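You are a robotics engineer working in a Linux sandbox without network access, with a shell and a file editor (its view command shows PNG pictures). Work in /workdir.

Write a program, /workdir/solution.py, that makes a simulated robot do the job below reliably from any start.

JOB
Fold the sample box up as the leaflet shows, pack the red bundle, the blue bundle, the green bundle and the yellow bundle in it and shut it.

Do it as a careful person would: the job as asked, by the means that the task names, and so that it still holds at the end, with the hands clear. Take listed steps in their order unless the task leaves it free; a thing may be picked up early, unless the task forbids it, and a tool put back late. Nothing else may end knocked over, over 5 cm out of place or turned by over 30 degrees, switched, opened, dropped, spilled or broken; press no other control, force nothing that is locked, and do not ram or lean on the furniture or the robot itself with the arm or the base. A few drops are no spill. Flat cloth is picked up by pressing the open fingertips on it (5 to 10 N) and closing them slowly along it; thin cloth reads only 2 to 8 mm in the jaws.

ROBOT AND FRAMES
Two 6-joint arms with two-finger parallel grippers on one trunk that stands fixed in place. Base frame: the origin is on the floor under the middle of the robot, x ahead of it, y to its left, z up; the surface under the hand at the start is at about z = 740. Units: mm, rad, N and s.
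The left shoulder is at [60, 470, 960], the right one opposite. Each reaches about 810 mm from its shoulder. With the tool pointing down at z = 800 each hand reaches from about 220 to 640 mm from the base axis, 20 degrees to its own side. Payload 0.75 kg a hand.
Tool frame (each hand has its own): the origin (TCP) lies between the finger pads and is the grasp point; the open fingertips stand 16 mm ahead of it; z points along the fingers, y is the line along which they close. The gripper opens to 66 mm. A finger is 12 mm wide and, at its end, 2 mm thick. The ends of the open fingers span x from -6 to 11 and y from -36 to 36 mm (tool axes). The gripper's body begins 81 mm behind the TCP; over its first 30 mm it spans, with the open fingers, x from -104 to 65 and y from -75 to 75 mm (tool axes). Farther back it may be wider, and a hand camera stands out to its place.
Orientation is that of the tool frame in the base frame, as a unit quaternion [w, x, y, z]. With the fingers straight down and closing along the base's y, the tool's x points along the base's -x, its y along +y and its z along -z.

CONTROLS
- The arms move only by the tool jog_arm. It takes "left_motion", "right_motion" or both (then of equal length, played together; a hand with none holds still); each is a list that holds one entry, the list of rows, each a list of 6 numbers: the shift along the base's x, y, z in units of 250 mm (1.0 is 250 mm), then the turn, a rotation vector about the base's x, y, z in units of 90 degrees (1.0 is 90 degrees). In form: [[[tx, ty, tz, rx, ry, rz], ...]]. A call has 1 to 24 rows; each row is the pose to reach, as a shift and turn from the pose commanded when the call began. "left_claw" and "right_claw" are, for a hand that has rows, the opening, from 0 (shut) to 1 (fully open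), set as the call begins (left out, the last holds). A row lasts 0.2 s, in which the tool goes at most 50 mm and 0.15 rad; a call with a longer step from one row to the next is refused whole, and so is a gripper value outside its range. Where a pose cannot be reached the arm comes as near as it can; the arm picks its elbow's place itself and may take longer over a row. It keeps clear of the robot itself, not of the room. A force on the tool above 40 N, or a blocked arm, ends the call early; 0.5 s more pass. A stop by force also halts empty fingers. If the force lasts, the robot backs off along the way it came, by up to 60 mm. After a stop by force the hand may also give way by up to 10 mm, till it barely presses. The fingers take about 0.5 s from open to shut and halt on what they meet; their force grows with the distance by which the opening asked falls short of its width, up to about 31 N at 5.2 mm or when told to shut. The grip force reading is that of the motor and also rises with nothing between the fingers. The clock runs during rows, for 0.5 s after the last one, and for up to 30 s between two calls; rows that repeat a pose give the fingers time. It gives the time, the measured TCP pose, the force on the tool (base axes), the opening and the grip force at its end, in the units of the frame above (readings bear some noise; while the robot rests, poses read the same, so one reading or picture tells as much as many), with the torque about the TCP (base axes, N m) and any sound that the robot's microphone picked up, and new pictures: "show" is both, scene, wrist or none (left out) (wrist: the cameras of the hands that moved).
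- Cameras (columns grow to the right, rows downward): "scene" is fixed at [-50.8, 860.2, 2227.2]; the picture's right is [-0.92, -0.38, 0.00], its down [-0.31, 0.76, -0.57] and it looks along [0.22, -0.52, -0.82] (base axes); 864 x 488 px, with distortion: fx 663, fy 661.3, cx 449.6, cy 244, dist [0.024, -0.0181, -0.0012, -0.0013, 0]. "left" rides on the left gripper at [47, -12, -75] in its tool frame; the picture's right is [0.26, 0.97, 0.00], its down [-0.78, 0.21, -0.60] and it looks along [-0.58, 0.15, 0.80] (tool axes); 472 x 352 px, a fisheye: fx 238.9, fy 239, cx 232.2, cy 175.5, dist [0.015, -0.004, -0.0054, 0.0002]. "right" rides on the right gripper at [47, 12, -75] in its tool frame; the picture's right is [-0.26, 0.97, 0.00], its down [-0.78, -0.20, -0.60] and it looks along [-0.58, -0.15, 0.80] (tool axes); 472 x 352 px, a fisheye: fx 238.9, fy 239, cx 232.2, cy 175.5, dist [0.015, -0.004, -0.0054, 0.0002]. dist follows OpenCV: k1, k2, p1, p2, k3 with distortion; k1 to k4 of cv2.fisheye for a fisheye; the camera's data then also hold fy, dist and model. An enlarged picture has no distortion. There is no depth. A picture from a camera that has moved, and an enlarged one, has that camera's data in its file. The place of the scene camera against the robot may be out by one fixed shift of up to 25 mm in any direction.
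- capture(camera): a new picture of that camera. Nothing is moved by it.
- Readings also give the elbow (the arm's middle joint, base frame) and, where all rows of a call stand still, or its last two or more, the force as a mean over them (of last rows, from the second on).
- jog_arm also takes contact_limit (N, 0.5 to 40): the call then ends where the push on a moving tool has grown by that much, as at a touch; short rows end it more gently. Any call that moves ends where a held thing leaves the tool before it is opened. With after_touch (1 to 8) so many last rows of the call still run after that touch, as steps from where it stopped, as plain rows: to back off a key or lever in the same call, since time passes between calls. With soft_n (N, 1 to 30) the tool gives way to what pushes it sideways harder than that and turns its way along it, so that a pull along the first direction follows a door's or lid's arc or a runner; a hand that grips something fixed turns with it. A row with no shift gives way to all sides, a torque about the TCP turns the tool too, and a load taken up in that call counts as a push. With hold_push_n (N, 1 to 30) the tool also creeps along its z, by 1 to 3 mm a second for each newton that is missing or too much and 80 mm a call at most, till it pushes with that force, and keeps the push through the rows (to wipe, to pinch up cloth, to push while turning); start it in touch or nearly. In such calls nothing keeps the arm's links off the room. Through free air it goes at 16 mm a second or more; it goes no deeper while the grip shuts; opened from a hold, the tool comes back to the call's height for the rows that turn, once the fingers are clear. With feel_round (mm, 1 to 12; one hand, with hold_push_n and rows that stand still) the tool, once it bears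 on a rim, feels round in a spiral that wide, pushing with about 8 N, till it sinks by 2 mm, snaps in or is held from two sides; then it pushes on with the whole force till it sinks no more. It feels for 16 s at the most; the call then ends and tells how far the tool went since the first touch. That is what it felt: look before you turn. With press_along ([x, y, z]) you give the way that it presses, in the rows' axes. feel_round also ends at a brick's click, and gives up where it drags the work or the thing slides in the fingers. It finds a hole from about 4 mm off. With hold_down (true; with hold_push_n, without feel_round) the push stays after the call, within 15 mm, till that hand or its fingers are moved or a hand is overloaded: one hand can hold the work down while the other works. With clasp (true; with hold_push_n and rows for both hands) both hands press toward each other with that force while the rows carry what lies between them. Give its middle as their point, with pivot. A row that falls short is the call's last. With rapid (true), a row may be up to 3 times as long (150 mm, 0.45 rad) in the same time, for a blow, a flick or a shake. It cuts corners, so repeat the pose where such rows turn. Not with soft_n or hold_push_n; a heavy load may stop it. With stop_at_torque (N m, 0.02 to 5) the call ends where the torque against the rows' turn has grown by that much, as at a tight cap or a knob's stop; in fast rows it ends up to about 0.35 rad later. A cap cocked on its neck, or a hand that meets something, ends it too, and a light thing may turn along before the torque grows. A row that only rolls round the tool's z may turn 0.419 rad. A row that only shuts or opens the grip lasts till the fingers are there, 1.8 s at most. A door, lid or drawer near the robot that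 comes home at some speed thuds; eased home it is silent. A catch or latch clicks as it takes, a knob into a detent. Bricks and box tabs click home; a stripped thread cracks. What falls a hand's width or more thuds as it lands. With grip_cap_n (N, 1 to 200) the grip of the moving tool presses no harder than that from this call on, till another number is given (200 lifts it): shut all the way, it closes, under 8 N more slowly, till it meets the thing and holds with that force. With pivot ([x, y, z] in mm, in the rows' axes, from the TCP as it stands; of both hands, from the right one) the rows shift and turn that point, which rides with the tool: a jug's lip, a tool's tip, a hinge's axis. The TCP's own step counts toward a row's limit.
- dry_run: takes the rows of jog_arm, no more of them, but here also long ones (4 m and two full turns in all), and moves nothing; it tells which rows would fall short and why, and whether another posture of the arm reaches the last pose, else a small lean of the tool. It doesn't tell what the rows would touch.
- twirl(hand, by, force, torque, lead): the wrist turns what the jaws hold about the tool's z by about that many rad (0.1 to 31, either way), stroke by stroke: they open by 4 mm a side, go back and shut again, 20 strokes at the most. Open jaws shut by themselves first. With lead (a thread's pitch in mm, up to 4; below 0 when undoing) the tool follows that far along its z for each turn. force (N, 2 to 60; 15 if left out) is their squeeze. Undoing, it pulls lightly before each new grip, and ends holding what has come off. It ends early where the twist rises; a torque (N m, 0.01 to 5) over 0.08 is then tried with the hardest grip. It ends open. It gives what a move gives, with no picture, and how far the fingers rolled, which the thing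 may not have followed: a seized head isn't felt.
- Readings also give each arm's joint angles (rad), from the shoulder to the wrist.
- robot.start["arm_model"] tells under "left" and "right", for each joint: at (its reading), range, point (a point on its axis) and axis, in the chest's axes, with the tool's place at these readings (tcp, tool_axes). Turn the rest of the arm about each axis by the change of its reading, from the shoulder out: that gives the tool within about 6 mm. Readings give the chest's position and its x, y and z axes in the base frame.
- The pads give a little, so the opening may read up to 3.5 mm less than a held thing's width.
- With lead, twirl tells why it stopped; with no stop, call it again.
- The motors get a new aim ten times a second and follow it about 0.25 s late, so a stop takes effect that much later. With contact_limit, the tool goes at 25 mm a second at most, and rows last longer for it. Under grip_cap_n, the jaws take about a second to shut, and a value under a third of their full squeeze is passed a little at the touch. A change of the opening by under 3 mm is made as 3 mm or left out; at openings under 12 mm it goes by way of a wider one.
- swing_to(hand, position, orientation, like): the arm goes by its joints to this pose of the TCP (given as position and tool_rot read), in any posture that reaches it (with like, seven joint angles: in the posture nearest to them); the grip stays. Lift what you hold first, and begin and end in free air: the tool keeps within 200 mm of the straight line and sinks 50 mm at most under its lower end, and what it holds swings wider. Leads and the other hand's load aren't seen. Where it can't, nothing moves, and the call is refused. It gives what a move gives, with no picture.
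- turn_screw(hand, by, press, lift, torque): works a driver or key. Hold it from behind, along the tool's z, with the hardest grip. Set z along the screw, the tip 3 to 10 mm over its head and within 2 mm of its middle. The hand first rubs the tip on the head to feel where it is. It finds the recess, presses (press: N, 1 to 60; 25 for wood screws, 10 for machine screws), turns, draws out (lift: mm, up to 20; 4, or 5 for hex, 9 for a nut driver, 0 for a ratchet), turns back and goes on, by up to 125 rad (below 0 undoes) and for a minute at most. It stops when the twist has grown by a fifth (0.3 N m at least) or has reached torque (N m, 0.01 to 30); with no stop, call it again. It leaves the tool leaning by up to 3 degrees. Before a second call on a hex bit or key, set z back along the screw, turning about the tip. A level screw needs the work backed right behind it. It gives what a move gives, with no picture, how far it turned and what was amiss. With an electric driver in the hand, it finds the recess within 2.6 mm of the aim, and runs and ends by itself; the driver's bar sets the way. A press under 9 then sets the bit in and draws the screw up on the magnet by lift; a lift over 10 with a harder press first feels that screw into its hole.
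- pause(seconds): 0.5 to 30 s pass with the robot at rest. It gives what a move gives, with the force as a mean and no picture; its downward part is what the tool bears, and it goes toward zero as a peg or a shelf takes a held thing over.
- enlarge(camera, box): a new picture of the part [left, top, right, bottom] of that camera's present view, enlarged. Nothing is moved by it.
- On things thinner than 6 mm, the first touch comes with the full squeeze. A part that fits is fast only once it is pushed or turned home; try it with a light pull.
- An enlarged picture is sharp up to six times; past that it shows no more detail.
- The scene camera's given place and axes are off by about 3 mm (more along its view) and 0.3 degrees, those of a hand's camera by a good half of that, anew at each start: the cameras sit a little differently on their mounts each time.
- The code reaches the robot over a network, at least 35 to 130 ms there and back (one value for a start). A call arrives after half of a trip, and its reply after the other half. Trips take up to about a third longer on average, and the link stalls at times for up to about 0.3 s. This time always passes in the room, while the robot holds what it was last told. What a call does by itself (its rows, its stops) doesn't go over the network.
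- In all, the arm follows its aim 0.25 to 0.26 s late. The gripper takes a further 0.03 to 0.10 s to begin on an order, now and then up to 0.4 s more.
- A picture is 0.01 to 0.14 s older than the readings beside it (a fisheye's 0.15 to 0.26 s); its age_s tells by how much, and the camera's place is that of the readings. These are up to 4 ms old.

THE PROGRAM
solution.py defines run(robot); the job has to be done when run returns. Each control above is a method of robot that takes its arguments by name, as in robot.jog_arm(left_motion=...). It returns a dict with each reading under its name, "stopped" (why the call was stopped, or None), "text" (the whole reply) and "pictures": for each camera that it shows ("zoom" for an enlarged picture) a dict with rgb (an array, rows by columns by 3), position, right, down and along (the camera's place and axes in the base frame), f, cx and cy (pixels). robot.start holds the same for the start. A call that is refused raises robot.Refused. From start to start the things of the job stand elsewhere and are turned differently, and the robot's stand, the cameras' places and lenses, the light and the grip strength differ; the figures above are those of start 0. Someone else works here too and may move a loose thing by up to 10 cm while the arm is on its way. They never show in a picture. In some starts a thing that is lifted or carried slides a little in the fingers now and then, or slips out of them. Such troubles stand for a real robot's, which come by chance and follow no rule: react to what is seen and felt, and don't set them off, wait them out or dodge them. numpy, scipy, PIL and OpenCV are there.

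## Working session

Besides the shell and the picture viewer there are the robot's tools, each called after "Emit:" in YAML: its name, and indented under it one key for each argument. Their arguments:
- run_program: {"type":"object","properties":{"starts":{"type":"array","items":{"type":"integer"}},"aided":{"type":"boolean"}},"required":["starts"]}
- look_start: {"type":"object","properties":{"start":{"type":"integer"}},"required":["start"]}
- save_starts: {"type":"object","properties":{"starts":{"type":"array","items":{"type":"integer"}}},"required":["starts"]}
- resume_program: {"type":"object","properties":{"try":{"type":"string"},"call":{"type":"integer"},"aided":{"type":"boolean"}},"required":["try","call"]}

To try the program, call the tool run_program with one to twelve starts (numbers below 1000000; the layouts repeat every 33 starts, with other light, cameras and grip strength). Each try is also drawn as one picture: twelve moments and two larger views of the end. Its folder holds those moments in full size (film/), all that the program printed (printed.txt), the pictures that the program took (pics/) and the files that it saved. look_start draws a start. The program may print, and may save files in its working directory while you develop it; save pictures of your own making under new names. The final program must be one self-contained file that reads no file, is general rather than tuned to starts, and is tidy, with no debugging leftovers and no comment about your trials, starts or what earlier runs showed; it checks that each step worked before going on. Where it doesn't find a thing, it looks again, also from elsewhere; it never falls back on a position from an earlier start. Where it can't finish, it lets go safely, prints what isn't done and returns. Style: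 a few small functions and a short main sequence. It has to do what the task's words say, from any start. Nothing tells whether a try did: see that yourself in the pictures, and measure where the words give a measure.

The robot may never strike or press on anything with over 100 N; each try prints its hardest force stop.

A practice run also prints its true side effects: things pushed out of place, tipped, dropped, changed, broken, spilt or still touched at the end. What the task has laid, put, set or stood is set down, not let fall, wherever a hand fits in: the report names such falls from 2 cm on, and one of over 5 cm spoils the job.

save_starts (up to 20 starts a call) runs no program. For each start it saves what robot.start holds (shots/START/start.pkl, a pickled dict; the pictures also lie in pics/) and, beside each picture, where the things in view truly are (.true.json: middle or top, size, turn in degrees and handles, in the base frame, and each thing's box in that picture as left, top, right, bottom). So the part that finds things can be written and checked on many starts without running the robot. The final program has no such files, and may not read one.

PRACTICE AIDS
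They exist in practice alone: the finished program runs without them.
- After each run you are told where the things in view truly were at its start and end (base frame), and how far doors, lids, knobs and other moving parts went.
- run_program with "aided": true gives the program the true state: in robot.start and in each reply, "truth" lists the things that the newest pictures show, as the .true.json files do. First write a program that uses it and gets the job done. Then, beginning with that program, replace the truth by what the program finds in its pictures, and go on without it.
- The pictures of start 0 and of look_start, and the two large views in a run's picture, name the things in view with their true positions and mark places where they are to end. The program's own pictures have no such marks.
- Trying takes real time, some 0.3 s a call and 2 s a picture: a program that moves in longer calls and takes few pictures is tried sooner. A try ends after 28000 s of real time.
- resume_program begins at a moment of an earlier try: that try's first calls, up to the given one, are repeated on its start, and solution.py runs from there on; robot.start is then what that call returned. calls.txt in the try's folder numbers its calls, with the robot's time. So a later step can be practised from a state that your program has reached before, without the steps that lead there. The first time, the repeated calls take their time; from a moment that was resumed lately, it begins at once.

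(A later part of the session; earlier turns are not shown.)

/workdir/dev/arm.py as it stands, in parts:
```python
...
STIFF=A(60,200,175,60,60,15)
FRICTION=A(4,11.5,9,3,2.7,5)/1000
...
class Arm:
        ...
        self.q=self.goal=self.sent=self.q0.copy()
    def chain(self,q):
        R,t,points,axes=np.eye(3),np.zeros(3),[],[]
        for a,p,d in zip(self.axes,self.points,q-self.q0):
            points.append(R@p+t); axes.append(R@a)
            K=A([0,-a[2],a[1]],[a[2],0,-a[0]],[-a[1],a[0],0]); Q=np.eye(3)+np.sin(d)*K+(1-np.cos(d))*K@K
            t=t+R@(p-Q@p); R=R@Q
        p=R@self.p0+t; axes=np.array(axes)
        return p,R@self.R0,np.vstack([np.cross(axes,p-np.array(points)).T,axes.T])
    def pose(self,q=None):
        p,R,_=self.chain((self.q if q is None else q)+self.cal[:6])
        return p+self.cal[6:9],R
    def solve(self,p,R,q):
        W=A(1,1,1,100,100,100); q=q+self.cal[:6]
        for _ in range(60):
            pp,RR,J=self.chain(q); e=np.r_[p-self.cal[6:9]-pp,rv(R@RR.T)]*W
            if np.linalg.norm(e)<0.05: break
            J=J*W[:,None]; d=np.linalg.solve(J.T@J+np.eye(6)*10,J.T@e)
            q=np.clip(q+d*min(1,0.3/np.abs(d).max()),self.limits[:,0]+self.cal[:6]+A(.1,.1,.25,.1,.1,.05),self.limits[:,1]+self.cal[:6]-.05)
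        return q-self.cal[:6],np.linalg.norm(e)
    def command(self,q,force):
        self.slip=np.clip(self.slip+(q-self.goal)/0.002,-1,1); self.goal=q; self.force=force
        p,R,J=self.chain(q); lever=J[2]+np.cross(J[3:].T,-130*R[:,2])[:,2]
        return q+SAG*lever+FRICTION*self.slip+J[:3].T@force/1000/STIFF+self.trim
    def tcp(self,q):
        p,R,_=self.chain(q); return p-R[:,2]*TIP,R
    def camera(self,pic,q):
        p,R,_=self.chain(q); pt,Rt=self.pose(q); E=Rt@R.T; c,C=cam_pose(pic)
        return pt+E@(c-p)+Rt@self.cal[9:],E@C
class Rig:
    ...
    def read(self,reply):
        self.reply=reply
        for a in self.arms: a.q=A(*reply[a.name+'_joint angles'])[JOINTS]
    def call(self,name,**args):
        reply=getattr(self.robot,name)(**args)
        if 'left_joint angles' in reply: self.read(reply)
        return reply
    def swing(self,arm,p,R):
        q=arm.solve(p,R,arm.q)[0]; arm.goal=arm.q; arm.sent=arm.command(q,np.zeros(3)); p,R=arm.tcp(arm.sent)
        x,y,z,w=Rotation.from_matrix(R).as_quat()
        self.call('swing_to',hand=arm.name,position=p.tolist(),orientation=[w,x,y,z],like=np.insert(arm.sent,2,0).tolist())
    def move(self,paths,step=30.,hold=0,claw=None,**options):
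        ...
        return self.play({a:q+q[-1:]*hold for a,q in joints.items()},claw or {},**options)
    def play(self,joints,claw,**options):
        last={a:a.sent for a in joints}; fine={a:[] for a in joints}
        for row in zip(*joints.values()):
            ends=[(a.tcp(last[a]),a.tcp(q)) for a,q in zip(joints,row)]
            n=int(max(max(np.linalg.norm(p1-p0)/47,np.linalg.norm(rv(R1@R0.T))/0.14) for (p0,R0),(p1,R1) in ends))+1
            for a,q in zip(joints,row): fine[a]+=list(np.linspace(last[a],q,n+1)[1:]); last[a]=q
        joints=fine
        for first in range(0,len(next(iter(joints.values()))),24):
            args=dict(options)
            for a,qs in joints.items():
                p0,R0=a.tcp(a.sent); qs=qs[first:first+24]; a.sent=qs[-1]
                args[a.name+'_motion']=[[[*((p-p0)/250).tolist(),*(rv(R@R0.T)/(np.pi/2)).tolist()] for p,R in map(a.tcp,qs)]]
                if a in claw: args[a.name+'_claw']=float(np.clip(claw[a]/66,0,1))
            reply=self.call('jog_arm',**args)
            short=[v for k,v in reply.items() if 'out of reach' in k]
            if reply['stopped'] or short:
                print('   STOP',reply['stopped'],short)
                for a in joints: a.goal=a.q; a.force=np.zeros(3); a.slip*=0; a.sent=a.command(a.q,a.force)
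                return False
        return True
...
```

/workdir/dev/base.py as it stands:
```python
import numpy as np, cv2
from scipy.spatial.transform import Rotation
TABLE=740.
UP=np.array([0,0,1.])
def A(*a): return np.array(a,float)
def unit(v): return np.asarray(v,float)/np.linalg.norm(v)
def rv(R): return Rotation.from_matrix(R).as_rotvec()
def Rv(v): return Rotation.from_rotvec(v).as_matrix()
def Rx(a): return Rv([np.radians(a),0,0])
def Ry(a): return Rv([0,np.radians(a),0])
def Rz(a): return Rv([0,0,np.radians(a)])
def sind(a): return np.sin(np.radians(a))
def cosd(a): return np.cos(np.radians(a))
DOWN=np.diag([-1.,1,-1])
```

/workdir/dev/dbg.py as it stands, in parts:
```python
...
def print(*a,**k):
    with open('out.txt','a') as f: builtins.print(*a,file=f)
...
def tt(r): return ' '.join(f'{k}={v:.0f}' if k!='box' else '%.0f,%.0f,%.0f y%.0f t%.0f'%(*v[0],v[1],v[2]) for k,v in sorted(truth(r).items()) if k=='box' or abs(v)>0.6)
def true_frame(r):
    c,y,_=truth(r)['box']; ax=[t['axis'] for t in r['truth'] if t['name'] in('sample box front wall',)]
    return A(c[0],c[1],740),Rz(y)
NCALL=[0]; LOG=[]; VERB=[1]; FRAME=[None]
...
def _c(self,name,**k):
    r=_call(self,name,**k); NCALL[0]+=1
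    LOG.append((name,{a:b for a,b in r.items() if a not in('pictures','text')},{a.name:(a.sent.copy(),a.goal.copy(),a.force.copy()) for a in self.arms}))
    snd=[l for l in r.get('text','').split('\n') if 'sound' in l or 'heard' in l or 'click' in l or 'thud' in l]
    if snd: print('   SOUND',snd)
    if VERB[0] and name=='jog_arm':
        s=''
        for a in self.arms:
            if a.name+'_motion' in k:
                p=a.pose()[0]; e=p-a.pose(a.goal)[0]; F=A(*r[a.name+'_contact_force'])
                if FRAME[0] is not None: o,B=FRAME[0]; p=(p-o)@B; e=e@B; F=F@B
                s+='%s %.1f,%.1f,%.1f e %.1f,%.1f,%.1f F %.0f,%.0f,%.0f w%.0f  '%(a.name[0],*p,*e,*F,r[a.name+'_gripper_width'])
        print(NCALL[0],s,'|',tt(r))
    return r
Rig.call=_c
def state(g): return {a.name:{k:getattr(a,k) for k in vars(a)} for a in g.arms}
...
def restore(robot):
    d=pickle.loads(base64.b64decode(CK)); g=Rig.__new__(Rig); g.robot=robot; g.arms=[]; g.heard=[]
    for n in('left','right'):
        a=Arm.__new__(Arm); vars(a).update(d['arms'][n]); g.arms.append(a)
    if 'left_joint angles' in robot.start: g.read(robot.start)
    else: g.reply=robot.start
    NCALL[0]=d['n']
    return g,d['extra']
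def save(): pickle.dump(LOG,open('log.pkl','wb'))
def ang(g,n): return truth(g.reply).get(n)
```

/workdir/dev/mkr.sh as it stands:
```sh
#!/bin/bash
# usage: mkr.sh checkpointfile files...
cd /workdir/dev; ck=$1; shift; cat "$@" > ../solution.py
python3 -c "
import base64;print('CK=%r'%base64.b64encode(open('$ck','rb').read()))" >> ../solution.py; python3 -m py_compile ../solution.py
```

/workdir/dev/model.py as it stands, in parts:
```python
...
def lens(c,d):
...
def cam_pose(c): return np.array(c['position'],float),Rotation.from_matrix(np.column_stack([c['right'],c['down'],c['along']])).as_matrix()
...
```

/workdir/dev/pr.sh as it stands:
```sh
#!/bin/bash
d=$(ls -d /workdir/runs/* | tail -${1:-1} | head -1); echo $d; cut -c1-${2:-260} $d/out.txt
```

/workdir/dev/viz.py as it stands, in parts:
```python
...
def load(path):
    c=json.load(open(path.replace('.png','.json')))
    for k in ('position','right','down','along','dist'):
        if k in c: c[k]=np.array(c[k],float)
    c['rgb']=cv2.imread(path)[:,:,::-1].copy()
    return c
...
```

```bash
cd /workdir/dev; cat > e7.py <<'E'
FRONT=np.array([[0,-1,0],[-1,0,0],[0,0,-1.]]).T
BACK=np.array([[0,1,0],[1,0,0],[0,0,-1.]]).T
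def run(robot):
    g,X=restore(robot); L,R=g.arms; box=X['box']
    o,B=true_frame(g.reply); o=o+A(3.9,0.4,0); FRAME[0]=(o,B)
    def at(p,Rb,off=0,f=(0,0,0)): return (o+B@(A(*p)-Rb[:,1]*off),B@Rb,B@A(*f))
    def arc(th,r=60.2,d=0): return A(114,-88.1-r*cosd(th)-d*sind(th),1.5+r*sind(th)-d*cosd(th))
    for t,N,top in((10,5,30),(10,5,45),(10,5,90),(10,5,120)):
        LH=Rx(t)@Rz(90)@FRONT; print('TRIAL',t,N,top,LH[:,1]); a0=ang(g,'RF')
        z=-0.3; off=33*np.sign(-LH[1,1])
        g.move({L:[at((114,-156,30),LH,off),at((114,-152,8),LH,off)]},claw={L:66})
        if a0<5:
            g.move({L:at((114,-151,z),LH,off)},step=5)
            g.move({L:at((114,-148,z),LH,off,(0,N,0))},step=5)
            for th in np.arange(1,top,2):
                g.move({L:at(arc(th,60,1.5),Rx(t)@Rz(90)@FRONT,off,(0,N,0))})
                if th>8 and ang(g,'RF')<th-6: break
            g.move({L:at(arc(th,70),LH,off)})
        else:
            g.move({L:[at((114,-158,z+2),LH,off),at((114,-146,z+2),LH,off)]},step=5)
            for th in np.arange(a0,top+1,10):
                g.move({L:at(arc(th,52,2),LH,off)})
            g.move({L:at(arc(a0,90,9),LH,off)})
        print('left at',ang(g,'RF'))
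        if ang(g,'RF')<2: break
    save()
E
./mkr.sh ../runs/015_start0/ck_held.pkl base.py model.py fit0.py arm.py dbg.py cal0.py e7.py
```

```text
(no output)
```

Emit:
resume_program:
  try: "015_start0"
  call: 27
  aided: true

```text
start 0: the program ran to its end; ended at 86 s after 49 calls; force stops 0; side effects: postbox is still touched; picture: runs/020_start0/film.png
truly, at the start (base frame, mm): sample box middle [393.0, -12.0, 741.0], turned -179.0 degrees; bundle middle [324.0, 312.0, 752.0], turned -68.0 degrees; sample box inside top [393.0, -14.0, 743.0], turned -179.0 degrees; bundle middle [404.0, 286.0, 752.0], turned 99.0 degrees; bundle middle [435.0, -564.0, 752.0], turned 33.0 degrees; bundle middle [312.0, -465.0, 752.0], turned -85.0 degrees; sample box right side middle [271.0, -15.0, 741.0], turned to 0.0 degrees (shut 90.0, open 0.0); sample box right front ear middle [269.0, 102.0, 741.0], turned to -0.0 degrees (shut 90.0, open 0.0); sample box right back ear middle [274.0, -131.0, 741.0], turned to 0.0 degrees (shut 90.0, open 0.0); sample box right lid wing middle [287.0, -246.0, 741.0], turned to 0.0 degrees (shut 90.0, open 0.0); sample box back wall middle [395.0, -129.0, 741.0], turned to -0.0 degrees (shut 90.0, open 0.0); sample box front wall middle [390.0, 104.0, 741.0], turned to -0.0 degrees (shut 90.0, open 0.0); sample box lid middle [398.0, -240.0, 741.0], turned to 0.0 degrees (shut 90.0, open 0.0); sample box wall top middle [389.0, 132.0, 741.0], turned to -0.0 degrees (shut 90.0, open 0.0); sample box inner wall middle [388.0, 159.0, 741.0], turned to 0.0 degrees (shut 90.0, open 0.0); sample box lid flap middle [401.0, -346.0, 741.0], turned to 0.0 degrees (shut 90.0, open 0.0)
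truly, at the end (base frame, mm): sample box middle [433.0, -4.0, 741.0], turned -178.0 degrees; bundle middle [324.0, 312.0, 752.0], turned -68.0 degrees; sample box inside top [433.0, -5.0, 743.0], turned -178.0 degrees; bundle middle [404.0, 286.0, 752.0], turned 99.0 degrees; bundle middle [435.0, -564.0, 752.0], turned 33.0 degrees; bundle middle [312.0, -465.0, 752.0], turned -85.0 degrees; sample box right front ear middle [308.0, 97.0, 765.0], turned to 54.2 degrees (shut 90.0, open 0.0); sample box back wall middle [437.0, -120.0, 741.0], turned to 0.0 degrees (shut 90.0, open 0.0); sample box right side middle [312.0, -8.0, 741.0], turned to 0.0 degrees (shut 90.0, open 0.0); sample box right back ear middle [316.0, -123.0, 742.0], turned to 0.1 degrees (shut 90.0, open 0.0); sample box wall top middle [428.0, 140.0, 742.0], turned to -0.0 degrees (shut 90.0, open 0.0); sample box front wall middle [429.0, 113.0, 742.0], turned to 0.1 degrees (shut 90.0, open 0.0); sample box inner wall middle [427.0, 168.0, 742.0], turned to -0.0 degrees (shut 90.0, open 0.0); sample box left side middle [554.0, 0.0, 742.0], turned to 0.0 degrees (shut 90.0, open 0.0); sample box left back ear middle [558.0, -115.0, 742.0], turned to 0.0 degrees (shut 90.0, open 0.0); sample box lid middle [441.0, -231.0, 742.0], turned to -0.0 degrees (shut 90.0, open 0.0)
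truly, parts that move: sample box right side turns from 90 (shut) to 0 (open) degrees: 0 at the start, 0 to 0 on the way, 0 at the end; sample box right front ear turns from 90 (shut) to 0 (open) degrees: -0 at the start, -0 to 110.6 on the way, 54.2 at the end; sample box right back ear turns from 90 (shut) to 0 (open) degrees: 0 at the start, 0 to 0.1 on the way, 0.1 at the end; sample box right lid wing turns from 90 (shut) to 0 (open) degrees: 0 at the start, 0 to 0 on the way, 0 at the end; sample box back wall turns from 90 (shut) to 0 (open) degrees: -0 at the start, -0 to -0 on the way, 0 at the end; sample box front wall turns from 90 (shut) to 0 (open) degrees: -0 at the start, -0 to 0.1 on the way, 0.1 at the end; sample box lid turns from 90 (shut) to 0 (open) degrees: 0 at the start, 0 to 0 on the way, -0 at the end; sample box wall top turns from 90 (shut) to 0 (open) degrees: -0 at the start, -0 to -0 on the way, -0 at the end
```

```bash
cd /workdir/dev; ./pr.sh
```

```text
/workdir/runs/020_start0
TRIAL 10 5 30 [-0.  -1.  -0.2]
28 l 114.0,-120.4,12.6 e -0.0,-0.9,-1.1 F 5,-8,3 w66   | 431,-3,741 y-179 t0
29 l 113.5,-119.8,5.3 e -0.5,-1.3,-0.1 F 6,-8,5 w66   | 431,-3,741 y-179 t0
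30 l 113.5,-114.7,6.2 e -0.5,0.8,0.8 F 4,-12,5 w66   | 431,-3,741 y-179 t0
31 l 113.0,-114.3,6.9 e -1.0,1.3,0.2 F 1,-10,-3 w66   | 431,-3,741 y-179 t0
32 l 113.8,-114.0,7.8 e -0.2,1.6,-1.1 F -3,-3,-6 w66   | RF=2 431,-3,741 y-179 t0
33 l 113.7,-112.9,10.1 e -0.3,2.7,-0.9 F -5,-1,-6 w66   | RF=4 432,-3,741 y-179 t0
34 l 114.1,-112.8,11.3 e 0.1,2.6,-1.7 F -2,-3,-7 w66   | RF=5 432,-3,741 y-178 t0
35 l 114.0,-112.4,14.3 e 0.0,2.7,-0.9 F -2,-2,-6 w66   | RF=8 432,-3,741 y-178 t0
36 l 113.9,-112.0,16.8 e -0.1,2.8,-0.4 F -3,-4,-7 w66   | RF=10 432,-4,741 y-178 t0
37 l 113.8,-111.6,19.8 e -0.2,2.8,0.5 F -1,-3,-6 w66   | RF=13 432,-4,741 y-178 t0
38 l 113.9,-111.6,21.0 e -0.1,2.4,-0.3 F -1,-6,-7 w66   | RF=14 432,-4,741 y-178 t0
39 l 114.0,-111.1,23.5 e 0.0,2.4,0.2 F -0,-6,-7 w66   | RF=17 432,-4,741 y-178 t0
40 l 114.1,-109.8,26.0 e 0.1,3.0,0.7 F -1,-6,-6 w66   | RF=19 432,-4,741 y-178 t0
41 l 113.7,-109.2,27.9 e -0.3,3.0,0.6 F 1,-6,-5 w66   | RF=21 432,-4,741 y-178 t0
42 l 113.4,-107.5,31.4 e -0.6,3.9,2.1 F -0,-6,-6 w66   | RF=24 432,-4,741 y-178 t0
43 l 114.4,-107.4,31.9 e 0.4,3.2,0.7 F -1,-7,-5 w66   | RF=26 432,-4,741 y-178 t0
44 l 113.5,-106.0,35.4 e -0.5,3.8,2.3 F 0,-6,-5 w66   | RF=29 432,-4,741 y-178 t0
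45 l 113.3,-104.2,37.4 e -0.7,4.6,2.3 F -0,-7,-4 w66   | RF=31 432,-4,741 y-178 t0
46 l 115.0,-117.8,39.4 e 1.0,-1.0,-1.8 F -6,9,-5 w66   | RF=10 432,-4,741 y-178 t0
left at 9.5
TRIAL 10 5 45 [-0.  -1.  -0.2]
47 l 115.5,-120.4,12.8 e 1.5,-0.9,-0.9 F 6,-7,4 w66   | RF=10 432,-4,741 y-178 t0
48 l 114.7,-114.5,6.1 e 0.7,-1.0,-1.4 F 5,-8,2 w66   | RF=10 432,-4,741 y-178 t0
49 l 114.5,-110.2,11.7 e 0.5,-3.0,-2.1 F 0,-4,-6 w66   | RF=12 432,-4,741 y-178 t0
50 l 113.9,-108.4,20.7 e -0.1,-3.1,-2.0 F -0,-2,-6 w66   | RF=21 432,-4,741 y-178 t0
51 l 114.1,-104.6,28.8 e 0.1,-2.8,-2.3 F -0,-2,-6 w66   | RF=29 432,-4,741 y-178 t0
52 l 114.4,-100.1,36.2 e 0.4,-3.1,-2.5 F 1,-2,-6 w66   | RF=38 432,-4,741 y-178 t0
53 l 113.5,-146.6,13.4 e -0.5,-0.8,0.1 F -6,8,-5 w66   | RF=15 432,-4,741 y-178 t0
left at 14.7
TRIAL 10 5 90 [-0.  -1.  -0.2]
54 l 113.6,-120.5,13.7 e -0.4,-1.0,0.0 F 4,-6,3 w66   | RF=15 432,-4,741 y-178 t0
55 l 115.1,-114.9,6.0 e 1.1,-1.3,-1.5 F 4,-7,3 w66   | RF=15 432,-4,741 y-178 t0
56 l 114.5,-108.8,16.1 e 0.5,-2.4,-2.4 F 1,-2,-5 w66   | RF=18 432,-4,741 y-178 t0
57 l 113.8,-106.0,25.4 e -0.2,-2.3,-1.8 F -0,-3,-6 w66   | RF=27 432,-4,741 y-178 t0
58 l 113.5,-100.8,34.0 e -0.5,-1.3,-1.2 F -0,-2,-6 w66   | RF=35 433,-4,741 y-178 t0
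59 l 113.1,-96.8,40.1 e -0.9,-2.9,-2.3 F 0,-2,-7 w66   | RF=43 433,-4,741 y-178 t0
60 l 112.7,-90.0,46.5 e -1.3,-2.7,-2.0 F 2,-4,-5 w66   | RF=52 433,-4,741 y-178 t0
61 l 112.9,-82.3,51.8 e -1.1,-2.7,-1.6 F 6,-10,2 w66   | RF=61 433,-4,741 y-178 t0
62 l 112.9,-73.3,55.3 e -1.1,-2.1,-1.5 F 4,-10,3 w66   | RF=70 433,-4,741 y-178 t0
63 l 112.8,-64.5,58.0 e -1.2,-2.1,-0.8 F 5,-10,2 w66   | RF=78 433,-4,741 y-178 t0
64 l 114.8,-145.4,20.4 e 0.8,-0.4,-1.0 F -7,8,-5 w66   | RF=37 433,-4,741 y-178 t0
left at 36.9
TRIAL 10 5 120 [-0.  -1.  -0.2]
65 l 115.4,-120.1,13.2 e 1.4,-0.6,-0.5 F 5,-7,3 w66   | RF=37 433,-4,741 y-178 t0
66 l 114.2,-114.8,6.9 e 0.2,-1.3,-0.5 F 5,-8,2 w66   | RF=37 433,-4,741 y-178 t0
67 l 115.2,-99.3,36.0 e 1.2,-0.9,-0.9 F 1,-2,-6 w66   | RF=38 433,-4,741 y-178 t0
68 l 115.1,-94.1,42.2 e 1.1,-1.5,-1.7 F 1,-1,-6 w66   | RF=46 433,-4,741 y-178 t0
69 l 114.2,-87.4,48.6 e 0.2,-1.7,-1.1 F 2,-5,-3 w66   | RF=55 433,-4,741 y-178 t0
70 l 113.9,-79.8,53.1 e -0.1,-1.9,-1.2 F 6,-10,1 w66   | RF=64 433,-4,741 y-178 t0
71 l 113.9,-70.7,55.3 e -0.1,-1.4,-2.2 F 5,-10,2 w66   | RF=72 433,-4,741 y-178 t0
72 l 113.2,-62.7,57.5 e -0.8,-2.3,-1.6 F 5,-10,2 w66   | RF=81 433,-4,741 y-178 t0
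73 l 113.8,-53.5,58.1 e -0.2,-2.2,-1.0 F 6,-11,1 w66   | RF=90 433,-4,741 y-178 t0
74 l 113.2,-44.5,56.4 e -0.8,-2.1,-1.1 F 5,-11,1 w66   | RF=101 433,-4,741 y-178 t0
75 l 112.9,-35.7,54.5 e -1.1,-1.8,-0.1 F 6,-11,1 w66   | RF=111 433,-4,741 y-178 t0
76 l 114.2,-133.5,52.7 e 0.2,-0.5,-1.4 F -6,8,-5 w66   | RF=54 433,-4,741 y-178 t0
left at 54.2
```

```bash
cd /workdir/dev; python3 - <<'E'
s=open('dbg.py').read()
s=s.replace("""    LOG.append((name,{a:b for a,b in r.items() if a not in('pictures','text')},{a.name:(a.sent.copy(),a.goal.copy(),a.force.copy()) for a in self.arms}))
""","""    LOG.append((name,{a:b for a,b in r.items() if a not in('pictures','text')},NCALL[0],pickle.dumps(dict(arms=state(self),n=NCALL[0],extra=getattr(self,'X',{})))))
""")
s=s.replace("""*F,r[a.name+'_gripper_width'])
""","""*F,r[a.name+'_gripper_width'])
                if a.trim.any(): s+='T %.1f,%.1f,%.1f  '%tuple(a.effort()@(FRAME[0][1] if FRAME[0] else np.eye(3)))
""")
s=s.replace("NCALL[0]=d['n']\n","NCALL[0]=d['n']; g.X=d['extra']\n")
s+="""
T0=time.time()
def guarded(f):
    def run(robot):
        try: f(robot)
        finally: save(); print('wall',round(time.time()-T0),'calls',NCALL[0])
    return run
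"""
open('dbg.py','w').write(s)
s=open('arm.py').read()
s=s.replace("""    def tcp(self,q):""","""    def effort(self):
        J=self.chain(self.q)[2][:3]; W=1/(FRICTION*STIFF)
        return self.force+np.linalg.lstsq((J*W).T/1000,(self.trim+self.goal-self.q)*STIFF*W,rcond=None)[0]
    def tcp(self,q):""")
s=s.replace("""    def play(self""","""    def servo(self,paths,gain=0.8,**options):
        for i in range(max(map(len,paths.values()))):
            if not self.move({a:p[min(i,len(p)-1)] for a,p in paths.items()},**options): return False
            for a in paths: a.trim=a.trim+gain*(a.goal-a.q)
        return True
    def play(self""")
s=s.replace("a.slip*=0;","a.slip=a.slip*0; a.trim=a.trim*0;")
open('arm.py','w').write(s)
E
cat > mkr.sh <<'E'
#!/bin/bash
# usage: mkr.sh (checkpointfile | run:call) files...
cd /workdir/dev; ck=$1; shift; cat "$@" > ../solution.py
python3 - "$ck" >> ../solution.py <<'P'
import base64,sys,pickle,glob
c=sys.argv[1]
if ':' in c:
    r,n=c.split(':'); b=[l[3] for l in pickle.load(open(glob.glob('../runs/%s*'%r)[0]+'/log.pkl','rb')) if l[2]==int(n)][0]
else: b=open(c,'rb').read()
print('CK=%r'%base64.b64encode(b))
P
python3 -m py_compile ../solution.py
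E
cat > e8.py <<'E'
FRONT=np.array([[0,-1,0],[-1,0,0],[0,0,-1.]]).T
BACK=np.array([[0,1,0],[1,0,0],[0,0,-1.]]).T
@guarded
def run(robot):
    g,X=restore(robot); L,R=g.arms; box=X['box']
    o,B=true_frame(g.reply); o=o+A(3.9,0.4,0); FRAME[0]=(o,B)
    def at(p,Rb,off=0,f=(0,0,0)): return (o+B@(A(*p)-Rb[:,1]*off),B@Rb,B@A(*f))
    def arc(th,r=60.2,d=0,x=114): return A(x,-88.1-r*cosd(th)-d*sind(th),1.5+r*sind(th)-d*cosd(th))
    LH=Rx(10)@Rz(90)@FRONT; off=33; N=5; z=-0.3
    g.move({L:[at((114,-156,30),LH,off),at((114,-152,8),LH,off)]},claw={L:66})
    g.move({L:[at((114,-151,z),LH,off),at((114,-148,z),LH,off,(0,N,0))]},step=5)
    g.move({L:[at(arc(th,60,1.5),LH,off,(0,N,0)) for th in np.arange(1,40,2)]})
    g.move({L:[at(arc(40,70),LH,off),at((114,-158,2),LH,off)]})
    g.move({L:[at((114,-146,2),LH,off)]+[at(arc(th,52,2),LH,off) for th in range(15,71,5)]})
    g.move({L:at(arc(20,52,2),LH,off)})
    for wait in(3,10,25):
        g.move({L:[at(arc(th,52,2),LH,off) for th in range(20,71,10)]})
        g.call('pause',seconds=wait)
        g.move({L:at(arc(20,52,2),LH,off)})
    g.call('pause',seconds=20); print(tt(g.reply))
    # grip the ear and lift the side
    LG=Rx(30)@Rz(90)@FRONT
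    g.move({L:[at(arc(th,45,2,x=130),LH,off) for th in range(20,61,10)]})
    g.move({L:at(arc(60,35,0,x=130),LG)},claw={L:0},hold=4)
    def side(p,al): return Ry(-al)@(p-A(96.5,0,1.5))+A(96.5,0,1.5)
    g.servo({L:[at(side(arc(60,35,0,x=130),al),Ry(-al/2)@LG) for al in range(0,41,4)]})
    L.trim=L.trim*0
    g.move({L:at(side(arc(60,35,0,x=130),15),Ry(-7)@LG)})
    g.move({L:at(side(arc(60,35,0,x=130),15),Ry(-7)@LG)},claw={L:50},hold=3)
    g.move({L:at((130,-140,100),LG)})
E
./mkr.sh ../runs/015_start0/ck_held.pkl base.py model.py fit0.py arm.py dbg.py cal0.py e8.py
```

```text
(no output)
```

Emit:
resume_program:
  try: "015_start0"
  call: 27
  aided: true

```text
start 0: the program ran to its end; ended at 140 s after 32 calls; force stops 0; side effects: postbox is still touched; picture: runs/021_start0/film.png
truly, at the start (base frame, mm): sample box middle [393.0, -12.0, 741.0], turned -179.0 degrees; bundle middle [324.0, 312.0, 752.0], turned -68.0 degrees; sample box inside top [393.0, -14.0, 743.0], turned -179.0 degrees; bundle middle [404.0, 286.0, 752.0], turned 99.0 degrees; bundle middle [435.0, -564.0, 752.0], turned 33.0 degrees; bundle middle [312.0, -465.0, 752.0], turned -85.0 degrees; sample box right side middle [271.0, -15.0, 741.0], turned to 0.0 degrees (shut 90.0, open 0.0); sample box right front ear middle [269.0, 102.0, 741.0], turned to -0.0 degrees (shut 90.0, open 0.0); sample box right back ear middle [274.0, -131.0, 741.0], turned to 0.0 degrees (shut 90.0, open 0.0); sample box right lid wing middle [287.0, -246.0, 741.0], turned to 0.0 degrees (shut 90.0, open 0.0); sample box back wall middle [395.0, -129.0, 741.0], turned to -0.0 degrees (shut 90.0, open 0.0); sample box front wall middle [390.0, 104.0, 741.0], turned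 to -0.0 degrees (shut 90.0, open 0.0); sample box lid middle [398.0, -240.0, 741.0], turned to 0.0 degrees (shut 90.0, open 0.0); sample box wall top middle [389.0, 132.0, 741.0], turned to -0.0 degrees (shut 90.0, open 0.0); sample box inner wall middle [388.0, 159.0, 741.0], turned to 0.0 degrees (shut 90.0, open 0.0); sample box lid flap middle [401.0, -346.0, 741.0], turned to 0.0 degrees (shut 90.0, open 0.0)
truly, at the end (base frame, mm): sample box middle [441.0, -7.0, 741.0], turned 180.0 degrees; bundle middle [324.0, 312.0, 752.0], turned -68.0 degrees; sample box inside top [441.0, -9.0, 743.0], turned 180.0 degrees; bundle middle [404.0, 286.0, 752.0], turned 99.0 degrees; bundle middle [435.0, -564.0, 752.0], turned 33.0 degrees; bundle middle [312.0, -465.0, 752.0], turned -85.0 degrees; sample box back wall middle [441.0, -123.0, 742.0], turned to 0.0 degrees (shut 90.0, open 0.0); sample box right side middle [320.0, -7.0, 744.0], turned to 5.6 degrees (shut 90.0, open 0.0); sample box right back ear middle [321.0, -123.0, 744.0], turned to 0.1 degrees (shut 90.0, open 0.0); sample box right front ear middle [322.0, 103.0, 763.0], turned to 40.9 degrees (shut 90.0, open 0.0); sample box left side middle [563.0, -7.0, 742.0], turned to 0.0 degrees (shut 90.0, open 0.0); sample box left back ear middle [562.0, -123.0, 742.0], turned to 0.9 degrees (shut 90.0, open 0.0); sample box lid middle [441.0, -234.0, 742.0], turned to -0.0 degrees (shut 90.0, open 0.0); sample box front wall middle [441.0, 109.0, 742.0], turned to 0.1 degrees (shut 90.0, open 0.0); sample box wall top middle [441.0, 137.0, 742.0], turned to -0.0 degrees (shut 90.0, open 0.0); sample box inner wall middle [442.0, 164.0, 742.0], turned to -0.0 degrees (shut 90.0, open 0.0)
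truly, parts that move: sample box right side turns from 90 (shut) to 0 (open) degrees: 0 at the start, 0 to 19 on the way, 5.6 at the end; sample box right front ear turns from 90 (shut) to 0 (open) degrees: -0 at the start, -0 to 69.4 on the way, 40.9 at the end; sample box right back ear turns from 90 (shut) to 0 (open) degrees: 0 at the start, 0 to 0.1 on the way, 0.1 at the end; sample box right lid wing turns from 90 (shut) to 0 (open) degrees: 0 at the start, 0 to 0 on the way, 0 at the end; sample box back wall turns from 90 (shut) to 0 (open) degrees: -0 at the start, -0 to 0.9 on the way, 0 at the end; sample box front wall turns from 90 (shut) to 0 (open) degrees: -0 at the start, -0 to 0.1 on the way, 0.1 at the end; sample box lid turns from 90 (shut) to 0 (open) degrees: 0 at the start, -0.1 to 0 on the way, -0 at the end; sample box wall top turns from 90 (shut) to 0 (open) degrees: -0 at the start, -0 to -0 on the way, -0 at the end
```

```bash
cd /workdir/dev; ./pr.sh
```

```text
/workdir/runs/021_start0
28 l 114.1,-119.9,12.9 e 0.1,-0.4,-0.9 F 5,-8,3 w66   | 431,-3,741 y-179 t0
29 l 113.8,-115.1,5.8 e -0.2,0.4,0.3 F 5,-13,5 w66   | 431,-3,741 y-179 t0
30 l 114.1,-98.6,47.2 e 0.1,4.6,3.3 F 1,-6,-3 w66   | RF=43 431,-3,741 y-179 t0
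31 l 114.4,-127.3,6.2 e 0.4,-1.8,-1.5 F -1,2,2 w66   | RF=17 431,-3,741 y-179 t0
32 l 112.6,-77.2,54.7 e -1.4,-1.9,-0.8 F 6,-9,2 w66   | RF=68 432,-3,741 y-179 t0
33 l 114.0,-105.9,22.0 e -0.0,-0.8,-1.2 F -1,2,5 w66   | RF=31 432,-3,741 y-179 t0
34 l 113.0,-77.4,53.4 e -1.0,-2.1,-2.1 F 4,-9,1 w66   | RF=68 432,-3,741 y-179 t0
36 l 114.2,-105.7,21.5 e 0.2,-0.5,-1.6 F -1,2,3 w66   | RF=37 432,-3,741 y-179 t0
37 l 113.0,-77.4,53.7 e -1.0,-2.2,-1.8 F 6,-11,2 w66   | RF=67 432,-3,741 y-179 t0
39 l 114.2,-105.2,21.2 e 0.2,-0.1,-1.9 F -0,3,4 w66   | RF=38 432,-3,741 y-178 t0
40 l 112.7,-77.7,53.3 e -1.3,-2.4,-2.1 F 5,-9,1 w66   | RF=67 432,-3,741 y-178 t0
42 l 114.0,-105.9,21.5 e -0.0,-0.7,-1.6 F -0,3,4 w66   | RF=39 433,-3,741 y-178 t0
RF=39 434,-3,741 y-178 t0
44 l 129.6,-81.2,43.7 e -0.4,-1.4,-1.5 F 4,-6,-1 w66   | RF=58 434,-3,741 y-178 t0
45 l 132.0,-105.5,33.5 e 2.0,0.1,1.7 F -4,5,0 w2   | RF=59 434,-3,741 y-178 t0
46 l 132.0,-105.3,33.6 e 2.0,0.3,1.8 F -4,7,-0 w2   | RF=59 434,-3,741 y-178 t0
47 l 131.6,-105.2,33.9 e 3.8,0.4,-0.2 F 13,-11,12 w2  T -2.9,3.2,-9.7   | RF=59 RS=1 434,-3,741 y-178 t0
48 l 130.6,-105.0,34.6 e 5.1,0.6,-1.5 F 13,-11,9 w2  T -2.1,-0.3,-5.9   | RF=60 RS=2 434,-3,741 y-178 t0
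49 l 126.6,-104.2,36.5 e 3.6,1.4,-1.7 F 14,-10,8 w2  T -4.2,1.8,-1.5   | RF=60 RS=4 435,-4,741 y-179 t0
50 l 124.3,-105.1,36.4 e 4.0,0.5,-3.4 F 13,-8,4 w2  T -3.5,-1.4,8.1   | RF=60 RS=5 437,-5,741 y-179 t0
51 l 118.7,-106.1,38.9 e 1.1,-0.5,-2.6 F 12,-6,-0 w2  T -3.4,-1.2,3.0   | RF=59 RS=9 439,-6,742 y-180 t0
52 l 116.2,-106.0,41.7 e 1.4,-0.4,-1.1 F 12,-7,-0 w2  T -3.8,-1.2,8.2   | RF=59 RS=11 440,-6,742 y-180 t0
53 l 112.1,-106.7,43.4 e 0.3,-1.1,-0.6 F 13,-6,-1 w2  T -3.8,-1.0,10.0   | BW=1 LB=1 RF=59 RS=13 441,-7,743 y180 t1
54 l 109.0,-106.6,44.9 e 0.2,-1.0,-0.0 F 14,-7,-1 w2  T -3.7,-1.1,10.2   | BW=1 LB=1 RF=58 RS=15 442,-7,743 y179 t1
55 l 104.4,-107.0,45.2 e -1.4,-1.4,-0.5 F 14,-8,1 w2  T -4.0,0.5,7.8   | BW=1 LB=1 RF=58 RS=17 444,-9,743 y178 t1
56 l 101.5,-106.9,45.7 e -1.1,-1.3,-0.5 F 14,-10,1 w2  T -3.8,0.8,6.9   | BW=1 LB=1 RF=58 RS=19 444,-9,743 y178 t1
57 l 116.5,-106.8,37.2 e -4.5,-1.2,-2.2 F -11,10,-10 w2   | LB=1 RF=58 RS=7 442,-7,742 y180 t0
58 l 115.0,-107.1,37.4 e -6.0,-1.5,-2.1 F -1,0,-1 w50   | LB=1 RF=41 RS=6 441,-7,741 y180 t0
59 l 130.2,-140.1,100.2 e 0.2,-0.1,0.2 F -7,6,-4 w50   | LB=1 RF=41 RS=6 441,-7,741 y180 t0
wall 94 calls 59
```

```bash
cd /workdir/dev; cat > e9.py <<'E'
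@guarded
def run(robot):
    g,X=restore(robot); L,R=g.arms; V=[]
    sc=g.call('capture',camera='scene')['pictures']['scene']; c,C=cam_pose(sc)
    p=A(560,330,1020); v=unit(p-A(130,0,0)-c); z=unit(np.cross(UP,v)); z*=np.sign(z[0])
    for w,R0 in((0,np.column_stack([-v,np.cross(z,-v),z])),(66,np.column_stack([-v,np.cross(z,-v),z])),(0,np.column_stack([np.cross(v,z),v,z]))):
        if R0[2,0]<0: R0=R0@Rz(180)
        g.swing(L,p,R0); g.move({L:(p,R0)},claw={L:w},hold=3)
        pp,RR=L.pose(); u=lens(sc,(pp-RR[:,2]*120-c)@C)
        zm=g.call('enlarge',camera='scene',box=[int(u[0]-90),int(u[1]-80),int(u[0]+90),int(u[1]+80)])['pictures']['zoom']
        V.append((zm,pp,RR))
    pickle.dump(V,open('V.pkl','wb'))
E
./mkr.sh ../runs/009_start0/ck_cal.pkl base.py model.py fit0.py arm.py dbg.py cal0.py e9.py
```

```text
(no output)
```

Emit:
resume_program:
  try: "009_start0"
  call: 24

```text
start 0: the program ran to its end; ended at 41 s after 10 calls; force stops 0; side effects: none; picture: runs/022_start0/film.png
truly, at the start (base frame, mm): sample box middle [393.0, -12.0, 741.0], turned -179.0 degrees; bundle middle [324.0, 312.0, 752.0], turned -68.0 degrees; sample box inside top [393.0, -14.0, 743.0], turned -179.0 degrees; bundle middle [404.0, 286.0, 752.0], turned 99.0 degrees; bundle middle [435.0, -564.0, 752.0], turned 33.0 degrees; bundle middle [312.0, -465.0, 752.0], turned -85.0 degrees; sample box right side middle [271.0, -15.0, 741.0], turned to 0.0 degrees (shut 90.0, open 0.0); sample box right front ear middle [269.0, 102.0, 741.0], turned to -0.0 degrees (shut 90.0, open 0.0); sample box right back ear middle [274.0, -131.0, 741.0], turned to 0.0 degrees (shut 90.0, open 0.0); sample box right lid wing middle [287.0, -246.0,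 741.0], turned to 0.0 degrees (shut 90.0, open 0.0); sample box back wall middle [395.0, -129.0, 741.0], turned to -0.0 degrees (shut 90.0, open 0.0); sample box front wall middle [390.0, 104.0, 741.0], turned to -0.0 degrees (shut 90.0, open 0.0); sample box lid middle [398.0, -240.0, 741.0], turned to 0.0 degrees (shut 90.0, open 0.0); sample box wall top middle [389.0, 132.0, 741.0], turned to -0.0 degrees (shut 90.0, open 0.0); sample box inner wall middle [388.0, 159.0, 741.0], turned to 0.0 degrees (shut 90.0, open 0.0); sample box lid flap middle [401.0, -346.0, 741.0], turned to 0.0 degrees (shut 90.0, open 0.0)
truly, at the end (base frame, mm): sample box middle [393.0, -12.0, 741.0], turned -179.0 degrees; bundle middle [324.0, 312.0, 752.0], turned -68.0 degrees; sample box inside top [393.0, -14.0, 743.0], turned -179.0 degrees; bundle middle [404.0, 286.0, 752.0], turned 99.0 degrees; bundle middle [435.0, -564.0, 752.0], turned 33.0 degrees; bundle middle [312.0, -465.0, 752.0], turned -85.0 degrees; sample box lid middle [398.0, -240.0, 741.0], turned to 0.0 degrees (shut 90.0, open 0.0); sample box back wall middle [395.0, -129.0, 741.0], turned to -0.0 degrees (shut 90.0, open 0.0); sample box left lid wing middle [509.0, -240.0, 741.0], turned to 0.0 degrees (shut 90.0, open 0.0); sample box right lid wing middle [287.0, -246.0, 741.0], turned to 0.0 degrees (shut 90.0, open 0.0); sample box left back ear middle [516.0, -125.0, 741.0], turned to 0.0 degrees (shut 90.0, open 0.0); sample box right back ear middle [274.0, -131.0, 741.0], turned to 0.0 degrees (shut 90.0, open 0.0); sample box lid flap middle [401.0, -346.0, 741.0], turned to 0.0 degrees (shut 90.0, open 0.0); sample box left side middle [514.0, -9.0, 741.0], turned to 0.0 degrees (shut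 90.0, open 0.0); sample box right side middle [271.0, -15.0, 741.0], turned to 0.0 degrees (shut 90.0, open 0.0); carton middle [780.0, 280.0, 795.0], turned -94.0 degrees
truly, parts that move: sample box right side turns from 90 (shut) to 0 (open) degrees: 0 at the start, 0 to 0 on the way, 0 at the end; sample box right front ear turns from 90 (shut) to 0 (open) degrees: -0 at the start, -0 to -0 on the way, -0 at the end; sample box right back ear turns from 90 (shut) to 0 (open) degrees: 0 at the start, 0 to 0 on the way, 0 at the end; sample box right lid wing turns from 90 (shut) to 0 (open) degrees: 0 at the start, 0 to 0 on the way, 0 at the end; sample box back wall turns from 90 (shut) to 0 (open) degrees: -0 at the start, -0 to -0 on the way, -0 at the end; sample box front wall turns from 90 (shut) to 0 (open) degrees: -0 at the start, -0 to -0 on the way, -0 at the end; sample box lid turns from 90 (shut) to 0 (open) degrees: 0 at the start, 0 to 0 on the way, 0 at the end; sample box wall top turns from 90 (shut) to 0 (open) degrees: -0 at the start, -0 to -0 on the way, -0 at the end
```

```bash
cd /workdir/dev; ./pr.sh; cat > v2.py <<'E'
import pickle,sys,glob
exec(open('base.py').read()+open('model.py').read())
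V=pickle.load(open(sorted(glob.glob('../runs/*/V.pkl'))[-1],'rb'))
ims=[]
for k,(z,p,R) in enumerate(V):
    c,C=cam_pose(z); a=R[:,1] if k<2 else R[:,0]
    S=1.6; zz,aa=np.meshgrid(np.arange(-270,30,1/S),np.arange(-130,130,1/S))
    uv=lens(z,(p+zz[...,None]*R[:,2]+aa[...,None]*a-c)@C).astype(np.float32)
    im=cv2.remap(z['rgb'],uv[...,0],uv[...,1],cv2.INTER_LINEAR); im=(255*(im/255)**0.5).astype(np.uint8)
    for i in range(-250,1,50):
        for j in range(-100,101,25): cv2.circle(im,(int((i+270)*S),int((j+130)*S)),1,(255,0,0) if j else (255,255,0),-1)
    ims.append(im)
cv2.imwrite('/tmp/a.png',np.hstack(ims)[...,::-1])
E
python3 v2.py
```

```text
/workdir/runs/022_start0
27 l 559.6,331.3,1017.6 e -0.4,1.3,-2.4 F -0,-2,3 w0   | 
30 l 559.6,331.0,1018.1 e -0.4,1.0,-1.9 F 4,-4,-3 w66   | 
33 l 560.6,330.1,1020.8 e 0.6,0.1,0.8 F -1,2,-3 w0   | 
wall 8 calls 34
```

View /tmp/a.png

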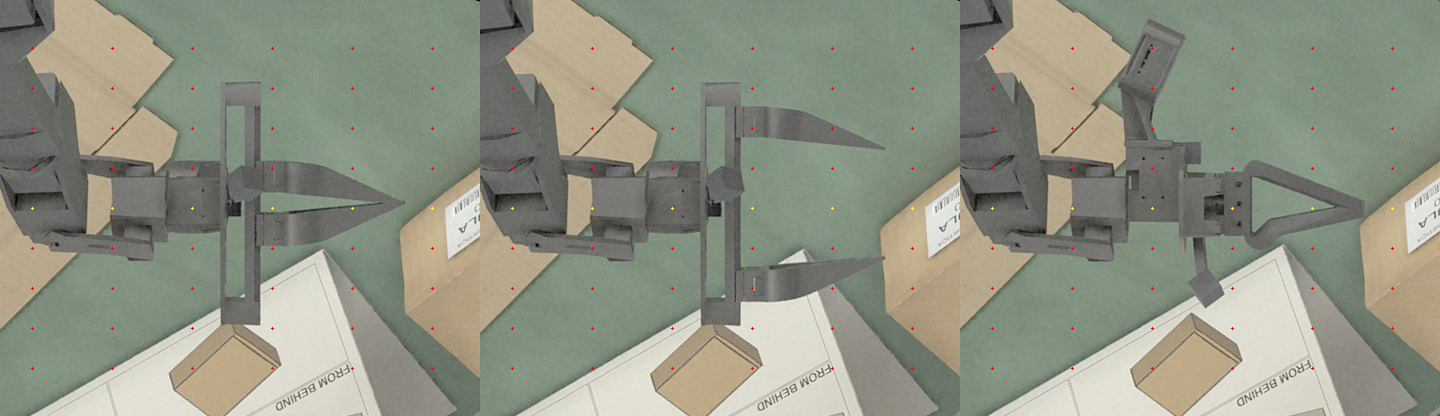

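```bash
cd /workdir/dev; python3 - <<'E'
s=open('arm.py').read()
s=s.replace("""    def chain(self,q):""","""    point=np.zeros(3)
    def chain(self,q,point=np.zeros(3)):""")
s=s.replace("p=R@self.p0+t; axes","p=R@(self.p0+self.R0@point)+t; axes")
s=s.replace("p,R,_=self.chain((self.q if q is None else q)+self.cal[:6])","p,R,_=self.chain((self.q if q is None else q)+self.cal[:6],self.point)")
s=s.replace("pp,RR,J=self.chain(q);","pp,RR,J=self.chain(q,self.point);")
s=s.replace("+J[:3].T@force/1000/STIFF","+self.chain(q,self.point)[2][:3].T@force/1000/STIFF")
s=s.replace("p,R,_=self.chain(q); pt,Rt=self.pose(q);","p,R,_=self.chain(q,self.point); pt,Rt=self.pose(q);")
open('arm.py','w').write(s)
E
cat > e10.py <<'E'
FRONT=np.array([[0,-1,0],[-1,0,0],[0,0,-1.]]).T
@guarded
def run(robot):
    g,X=restore(robot); L,R=g.arms; box=X['box']
    o,B=A(*box[:2],TABLE),Rv(UP*box[2]); FRAME[0]=(o,B)
    def at(p,Rb,f=(0,0,0)): return (o+B@A(*p),B@Rb,B@A(*f))
    y=-55
    L.point=A(2.5,33,0)
    g.move({L:at((86,y,120),Ry(3)@FRONT)},claw={L:66}); g.call('capture',camera='left')
    g.move({L:[at((86,y,20),Ry(3)@FRONT),at((86,y,8),Ry(3)@FRONT)]})
    g.move({L:[at((86,y,3),Ry(3)@FRONT)]},step=3)
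    g.move({L:[at((86,y,3),Ry(3)@FRONT,(0,0,-15))]})
    g.move({L:[at((86,y,3),Ry(3)@FRONT,(0,0,-15))]},claw={L:0},grip_cap_n=5,hold=6)
    L.point=A(2.5,g.reply['left_gripper_width']/2,0); p=(L.pose()[0]-o)@B; p[2]=3
    g.move({L:[at(p,Ry(2)@FRONT,(0,0,-15))]},claw={L:0},grip_cap_n=11,hold=2)
    for t in (1,0,-2,-4,-7,-10,-15,-20,-25,-30,-35,-40,-45):
        g.move({L:[at(p,Ry(t)@FRONT,(0,0,-15))]})
        print('    ',t,g.reply['left_gripper_width'],g.reply['left_grasp_force'],ang(g,'RS'))
        if t<-6 and ang(g,'RS')<3: break
    g.call('pause',seconds=3)
    g.move({L:[at(p,Ry(-10)@FRONT,(0,0,-10))]})
    g.move({L:[at(p,Ry(0)@FRONT,(0,0,-10))]},claw={L:66},hold=2)
    g.move({L:[at(p+A(0,0,60),Ry(0)@FRONT)]})
E
./mkr.sh ../runs/009_start0/ck_cal.pkl base.py model.py fit0.py arm.py dbg.py cal0.py e10.py
```

```text
(no output)
```

Emit:
resume_program:
  try: "009_start0"
  call: 24
  aided: true

```text
start 0: the program ran to its end; ended at 57 s after 17 calls; force stops 0; side effects: none; picture: runs/023_start0/film.png
truly, at the start (base frame, mm): sample box middle [393.0, -12.0, 741.0], turned -179.0 degrees; bundle middle [324.0, 312.0, 752.0], turned -68.0 degrees; sample box inside top [393.0, -14.0, 743.0], turned -179.0 degrees; bundle middle [404.0, 286.0, 752.0], turned 99.0 degrees; bundle middle [435.0, -564.0, 752.0], turned 33.0 degrees; bundle middle [312.0, -465.0, 752.0], turned -85.0 degrees; sample box right side middle [271.0, -15.0, 741.0], turned to 0.0 degrees (shut 90.0, open 0.0); sample box right front ear middle [269.0, 102.0, 741.0], turned to -0.0 degrees (shut 90.0, open 0.0); sample box right back ear middle [274.0, -131.0, 741.0], turned to 0.0 degrees (shut 90.0, open 0.0); sample box right lid wing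 middle [287.0, -246.0, 741.0], turned to 0.0 degrees (shut 90.0, open 0.0); sample box back wall middle [395.0, -129.0, 741.0], turned to -0.0 degrees (shut 90.0, open 0.0); sample box front wall middle [390.0, 104.0, 741.0], turned to -0.0 degrees (shut 90.0, open 0.0); sample box lid middle [398.0, -240.0, 741.0], turned to 0.0 degrees (shut 90.0, open 0.0); sample box wall top middle [389.0, 132.0, 741.0], turned to -0.0 degrees (shut 90.0, open 0.0); sample box inner wall middle [388.0, 159.0, 741.0], turned to 0.0 degrees (shut 90.0, open 0.0); sample box lid flap middle [401.0, -346.0, 741.0], turned to 0.0 degrees (shut 90.0, open 0.0)
truly, at the end (base frame, mm): sample box middle [386.0, -12.0, 742.0], turned -178.0 degrees; bundle middle [324.0, 312.0, 752.0], turned -68.0 degrees; sample box inside top [386.0, -14.0, 743.0], turned -178.0 degrees; bundle middle [404.0, 286.0, 752.0], turned 99.0 degrees; bundle middle [435.0, -564.0, 752.0], turned 33.0 degrees; bundle middle [312.0, -465.0, 752.0], turned -85.0 degrees; sample box right side middle [265.0, -17.0, 742.0], turned to 0.0 degrees (shut 90.0, open 0.0); sample box right front ear middle [261.0, 101.0, 742.0], turned to 0.0 degrees (shut 90.0, open 0.0); sample box front wall middle [382.0, 104.0, 742.0], turned to 0.0 degrees (shut 90.0, open 0.0); sample box wall top middle [381.0, 132.0, 742.0], turned to -0.0 degrees (shut 90.0, open 0.0); sample box lid middle [394.0, -240.0, 741.0], turned to 0.0 degrees (shut 90.0, open 0.0); sample box inner wall middle [380.0, 159.0, 742.0], turned to -0.0 degrees (shut 90.0, open 0.0); sample box right back ear middle [269.0, -132.0, 742.0], turned to 0.0 degrees (shut 90.0, open 0.0); sample box back wall middle [390.0, -129.0, 741.0], turned to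 -0.0 degrees (shut 90.0, open 0.0); sample box left lid wing middle [505.0, -239.0, 741.0], turned to -0.0 degrees (shut 90.0, open 0.0); sample box right lid wing middle [283.0, -247.0, 742.0], turned to 0.0 degrees (shut 90.0, open 0.0)
truly, parts that move: sample box right side turns from 90 (shut) to 0 (open) degrees: 0 at the start, 0 to 9.8 on the way, 0 at the end; sample box right front ear turns from 90 (shut) to 0 (open) degrees: -0 at the start, -0 to -0 on the way, 0 at the end; sample box right back ear turns from 90 (shut) to 0 (open) degrees: 0 at the start, 0 to 0 on the way, 0 at the end; sample box right lid wing turns from 90 (shut) to 0 (open) degrees: 0 at the start, 0 to 0 on the way, 0 at the end; sample box back wall turns from 90 (shut) to 0 (open) degrees: -0 at the start, -0 to -0 on the way, -0 at the end; sample box front wall turns from 90 (shut) to 0 (open) degrees: -0 at the start, -0 to -0 on the way, 0 at the end; sample box lid turns from 90 (shut) to 0 (open) degrees: 0 at the start, 0 to 0 on the way, 0 at the end; sample box wall top turns from 90 (shut) to 0 (open) degrees: -0 at the start, -0 to -0 on the way, -0 at the end
```

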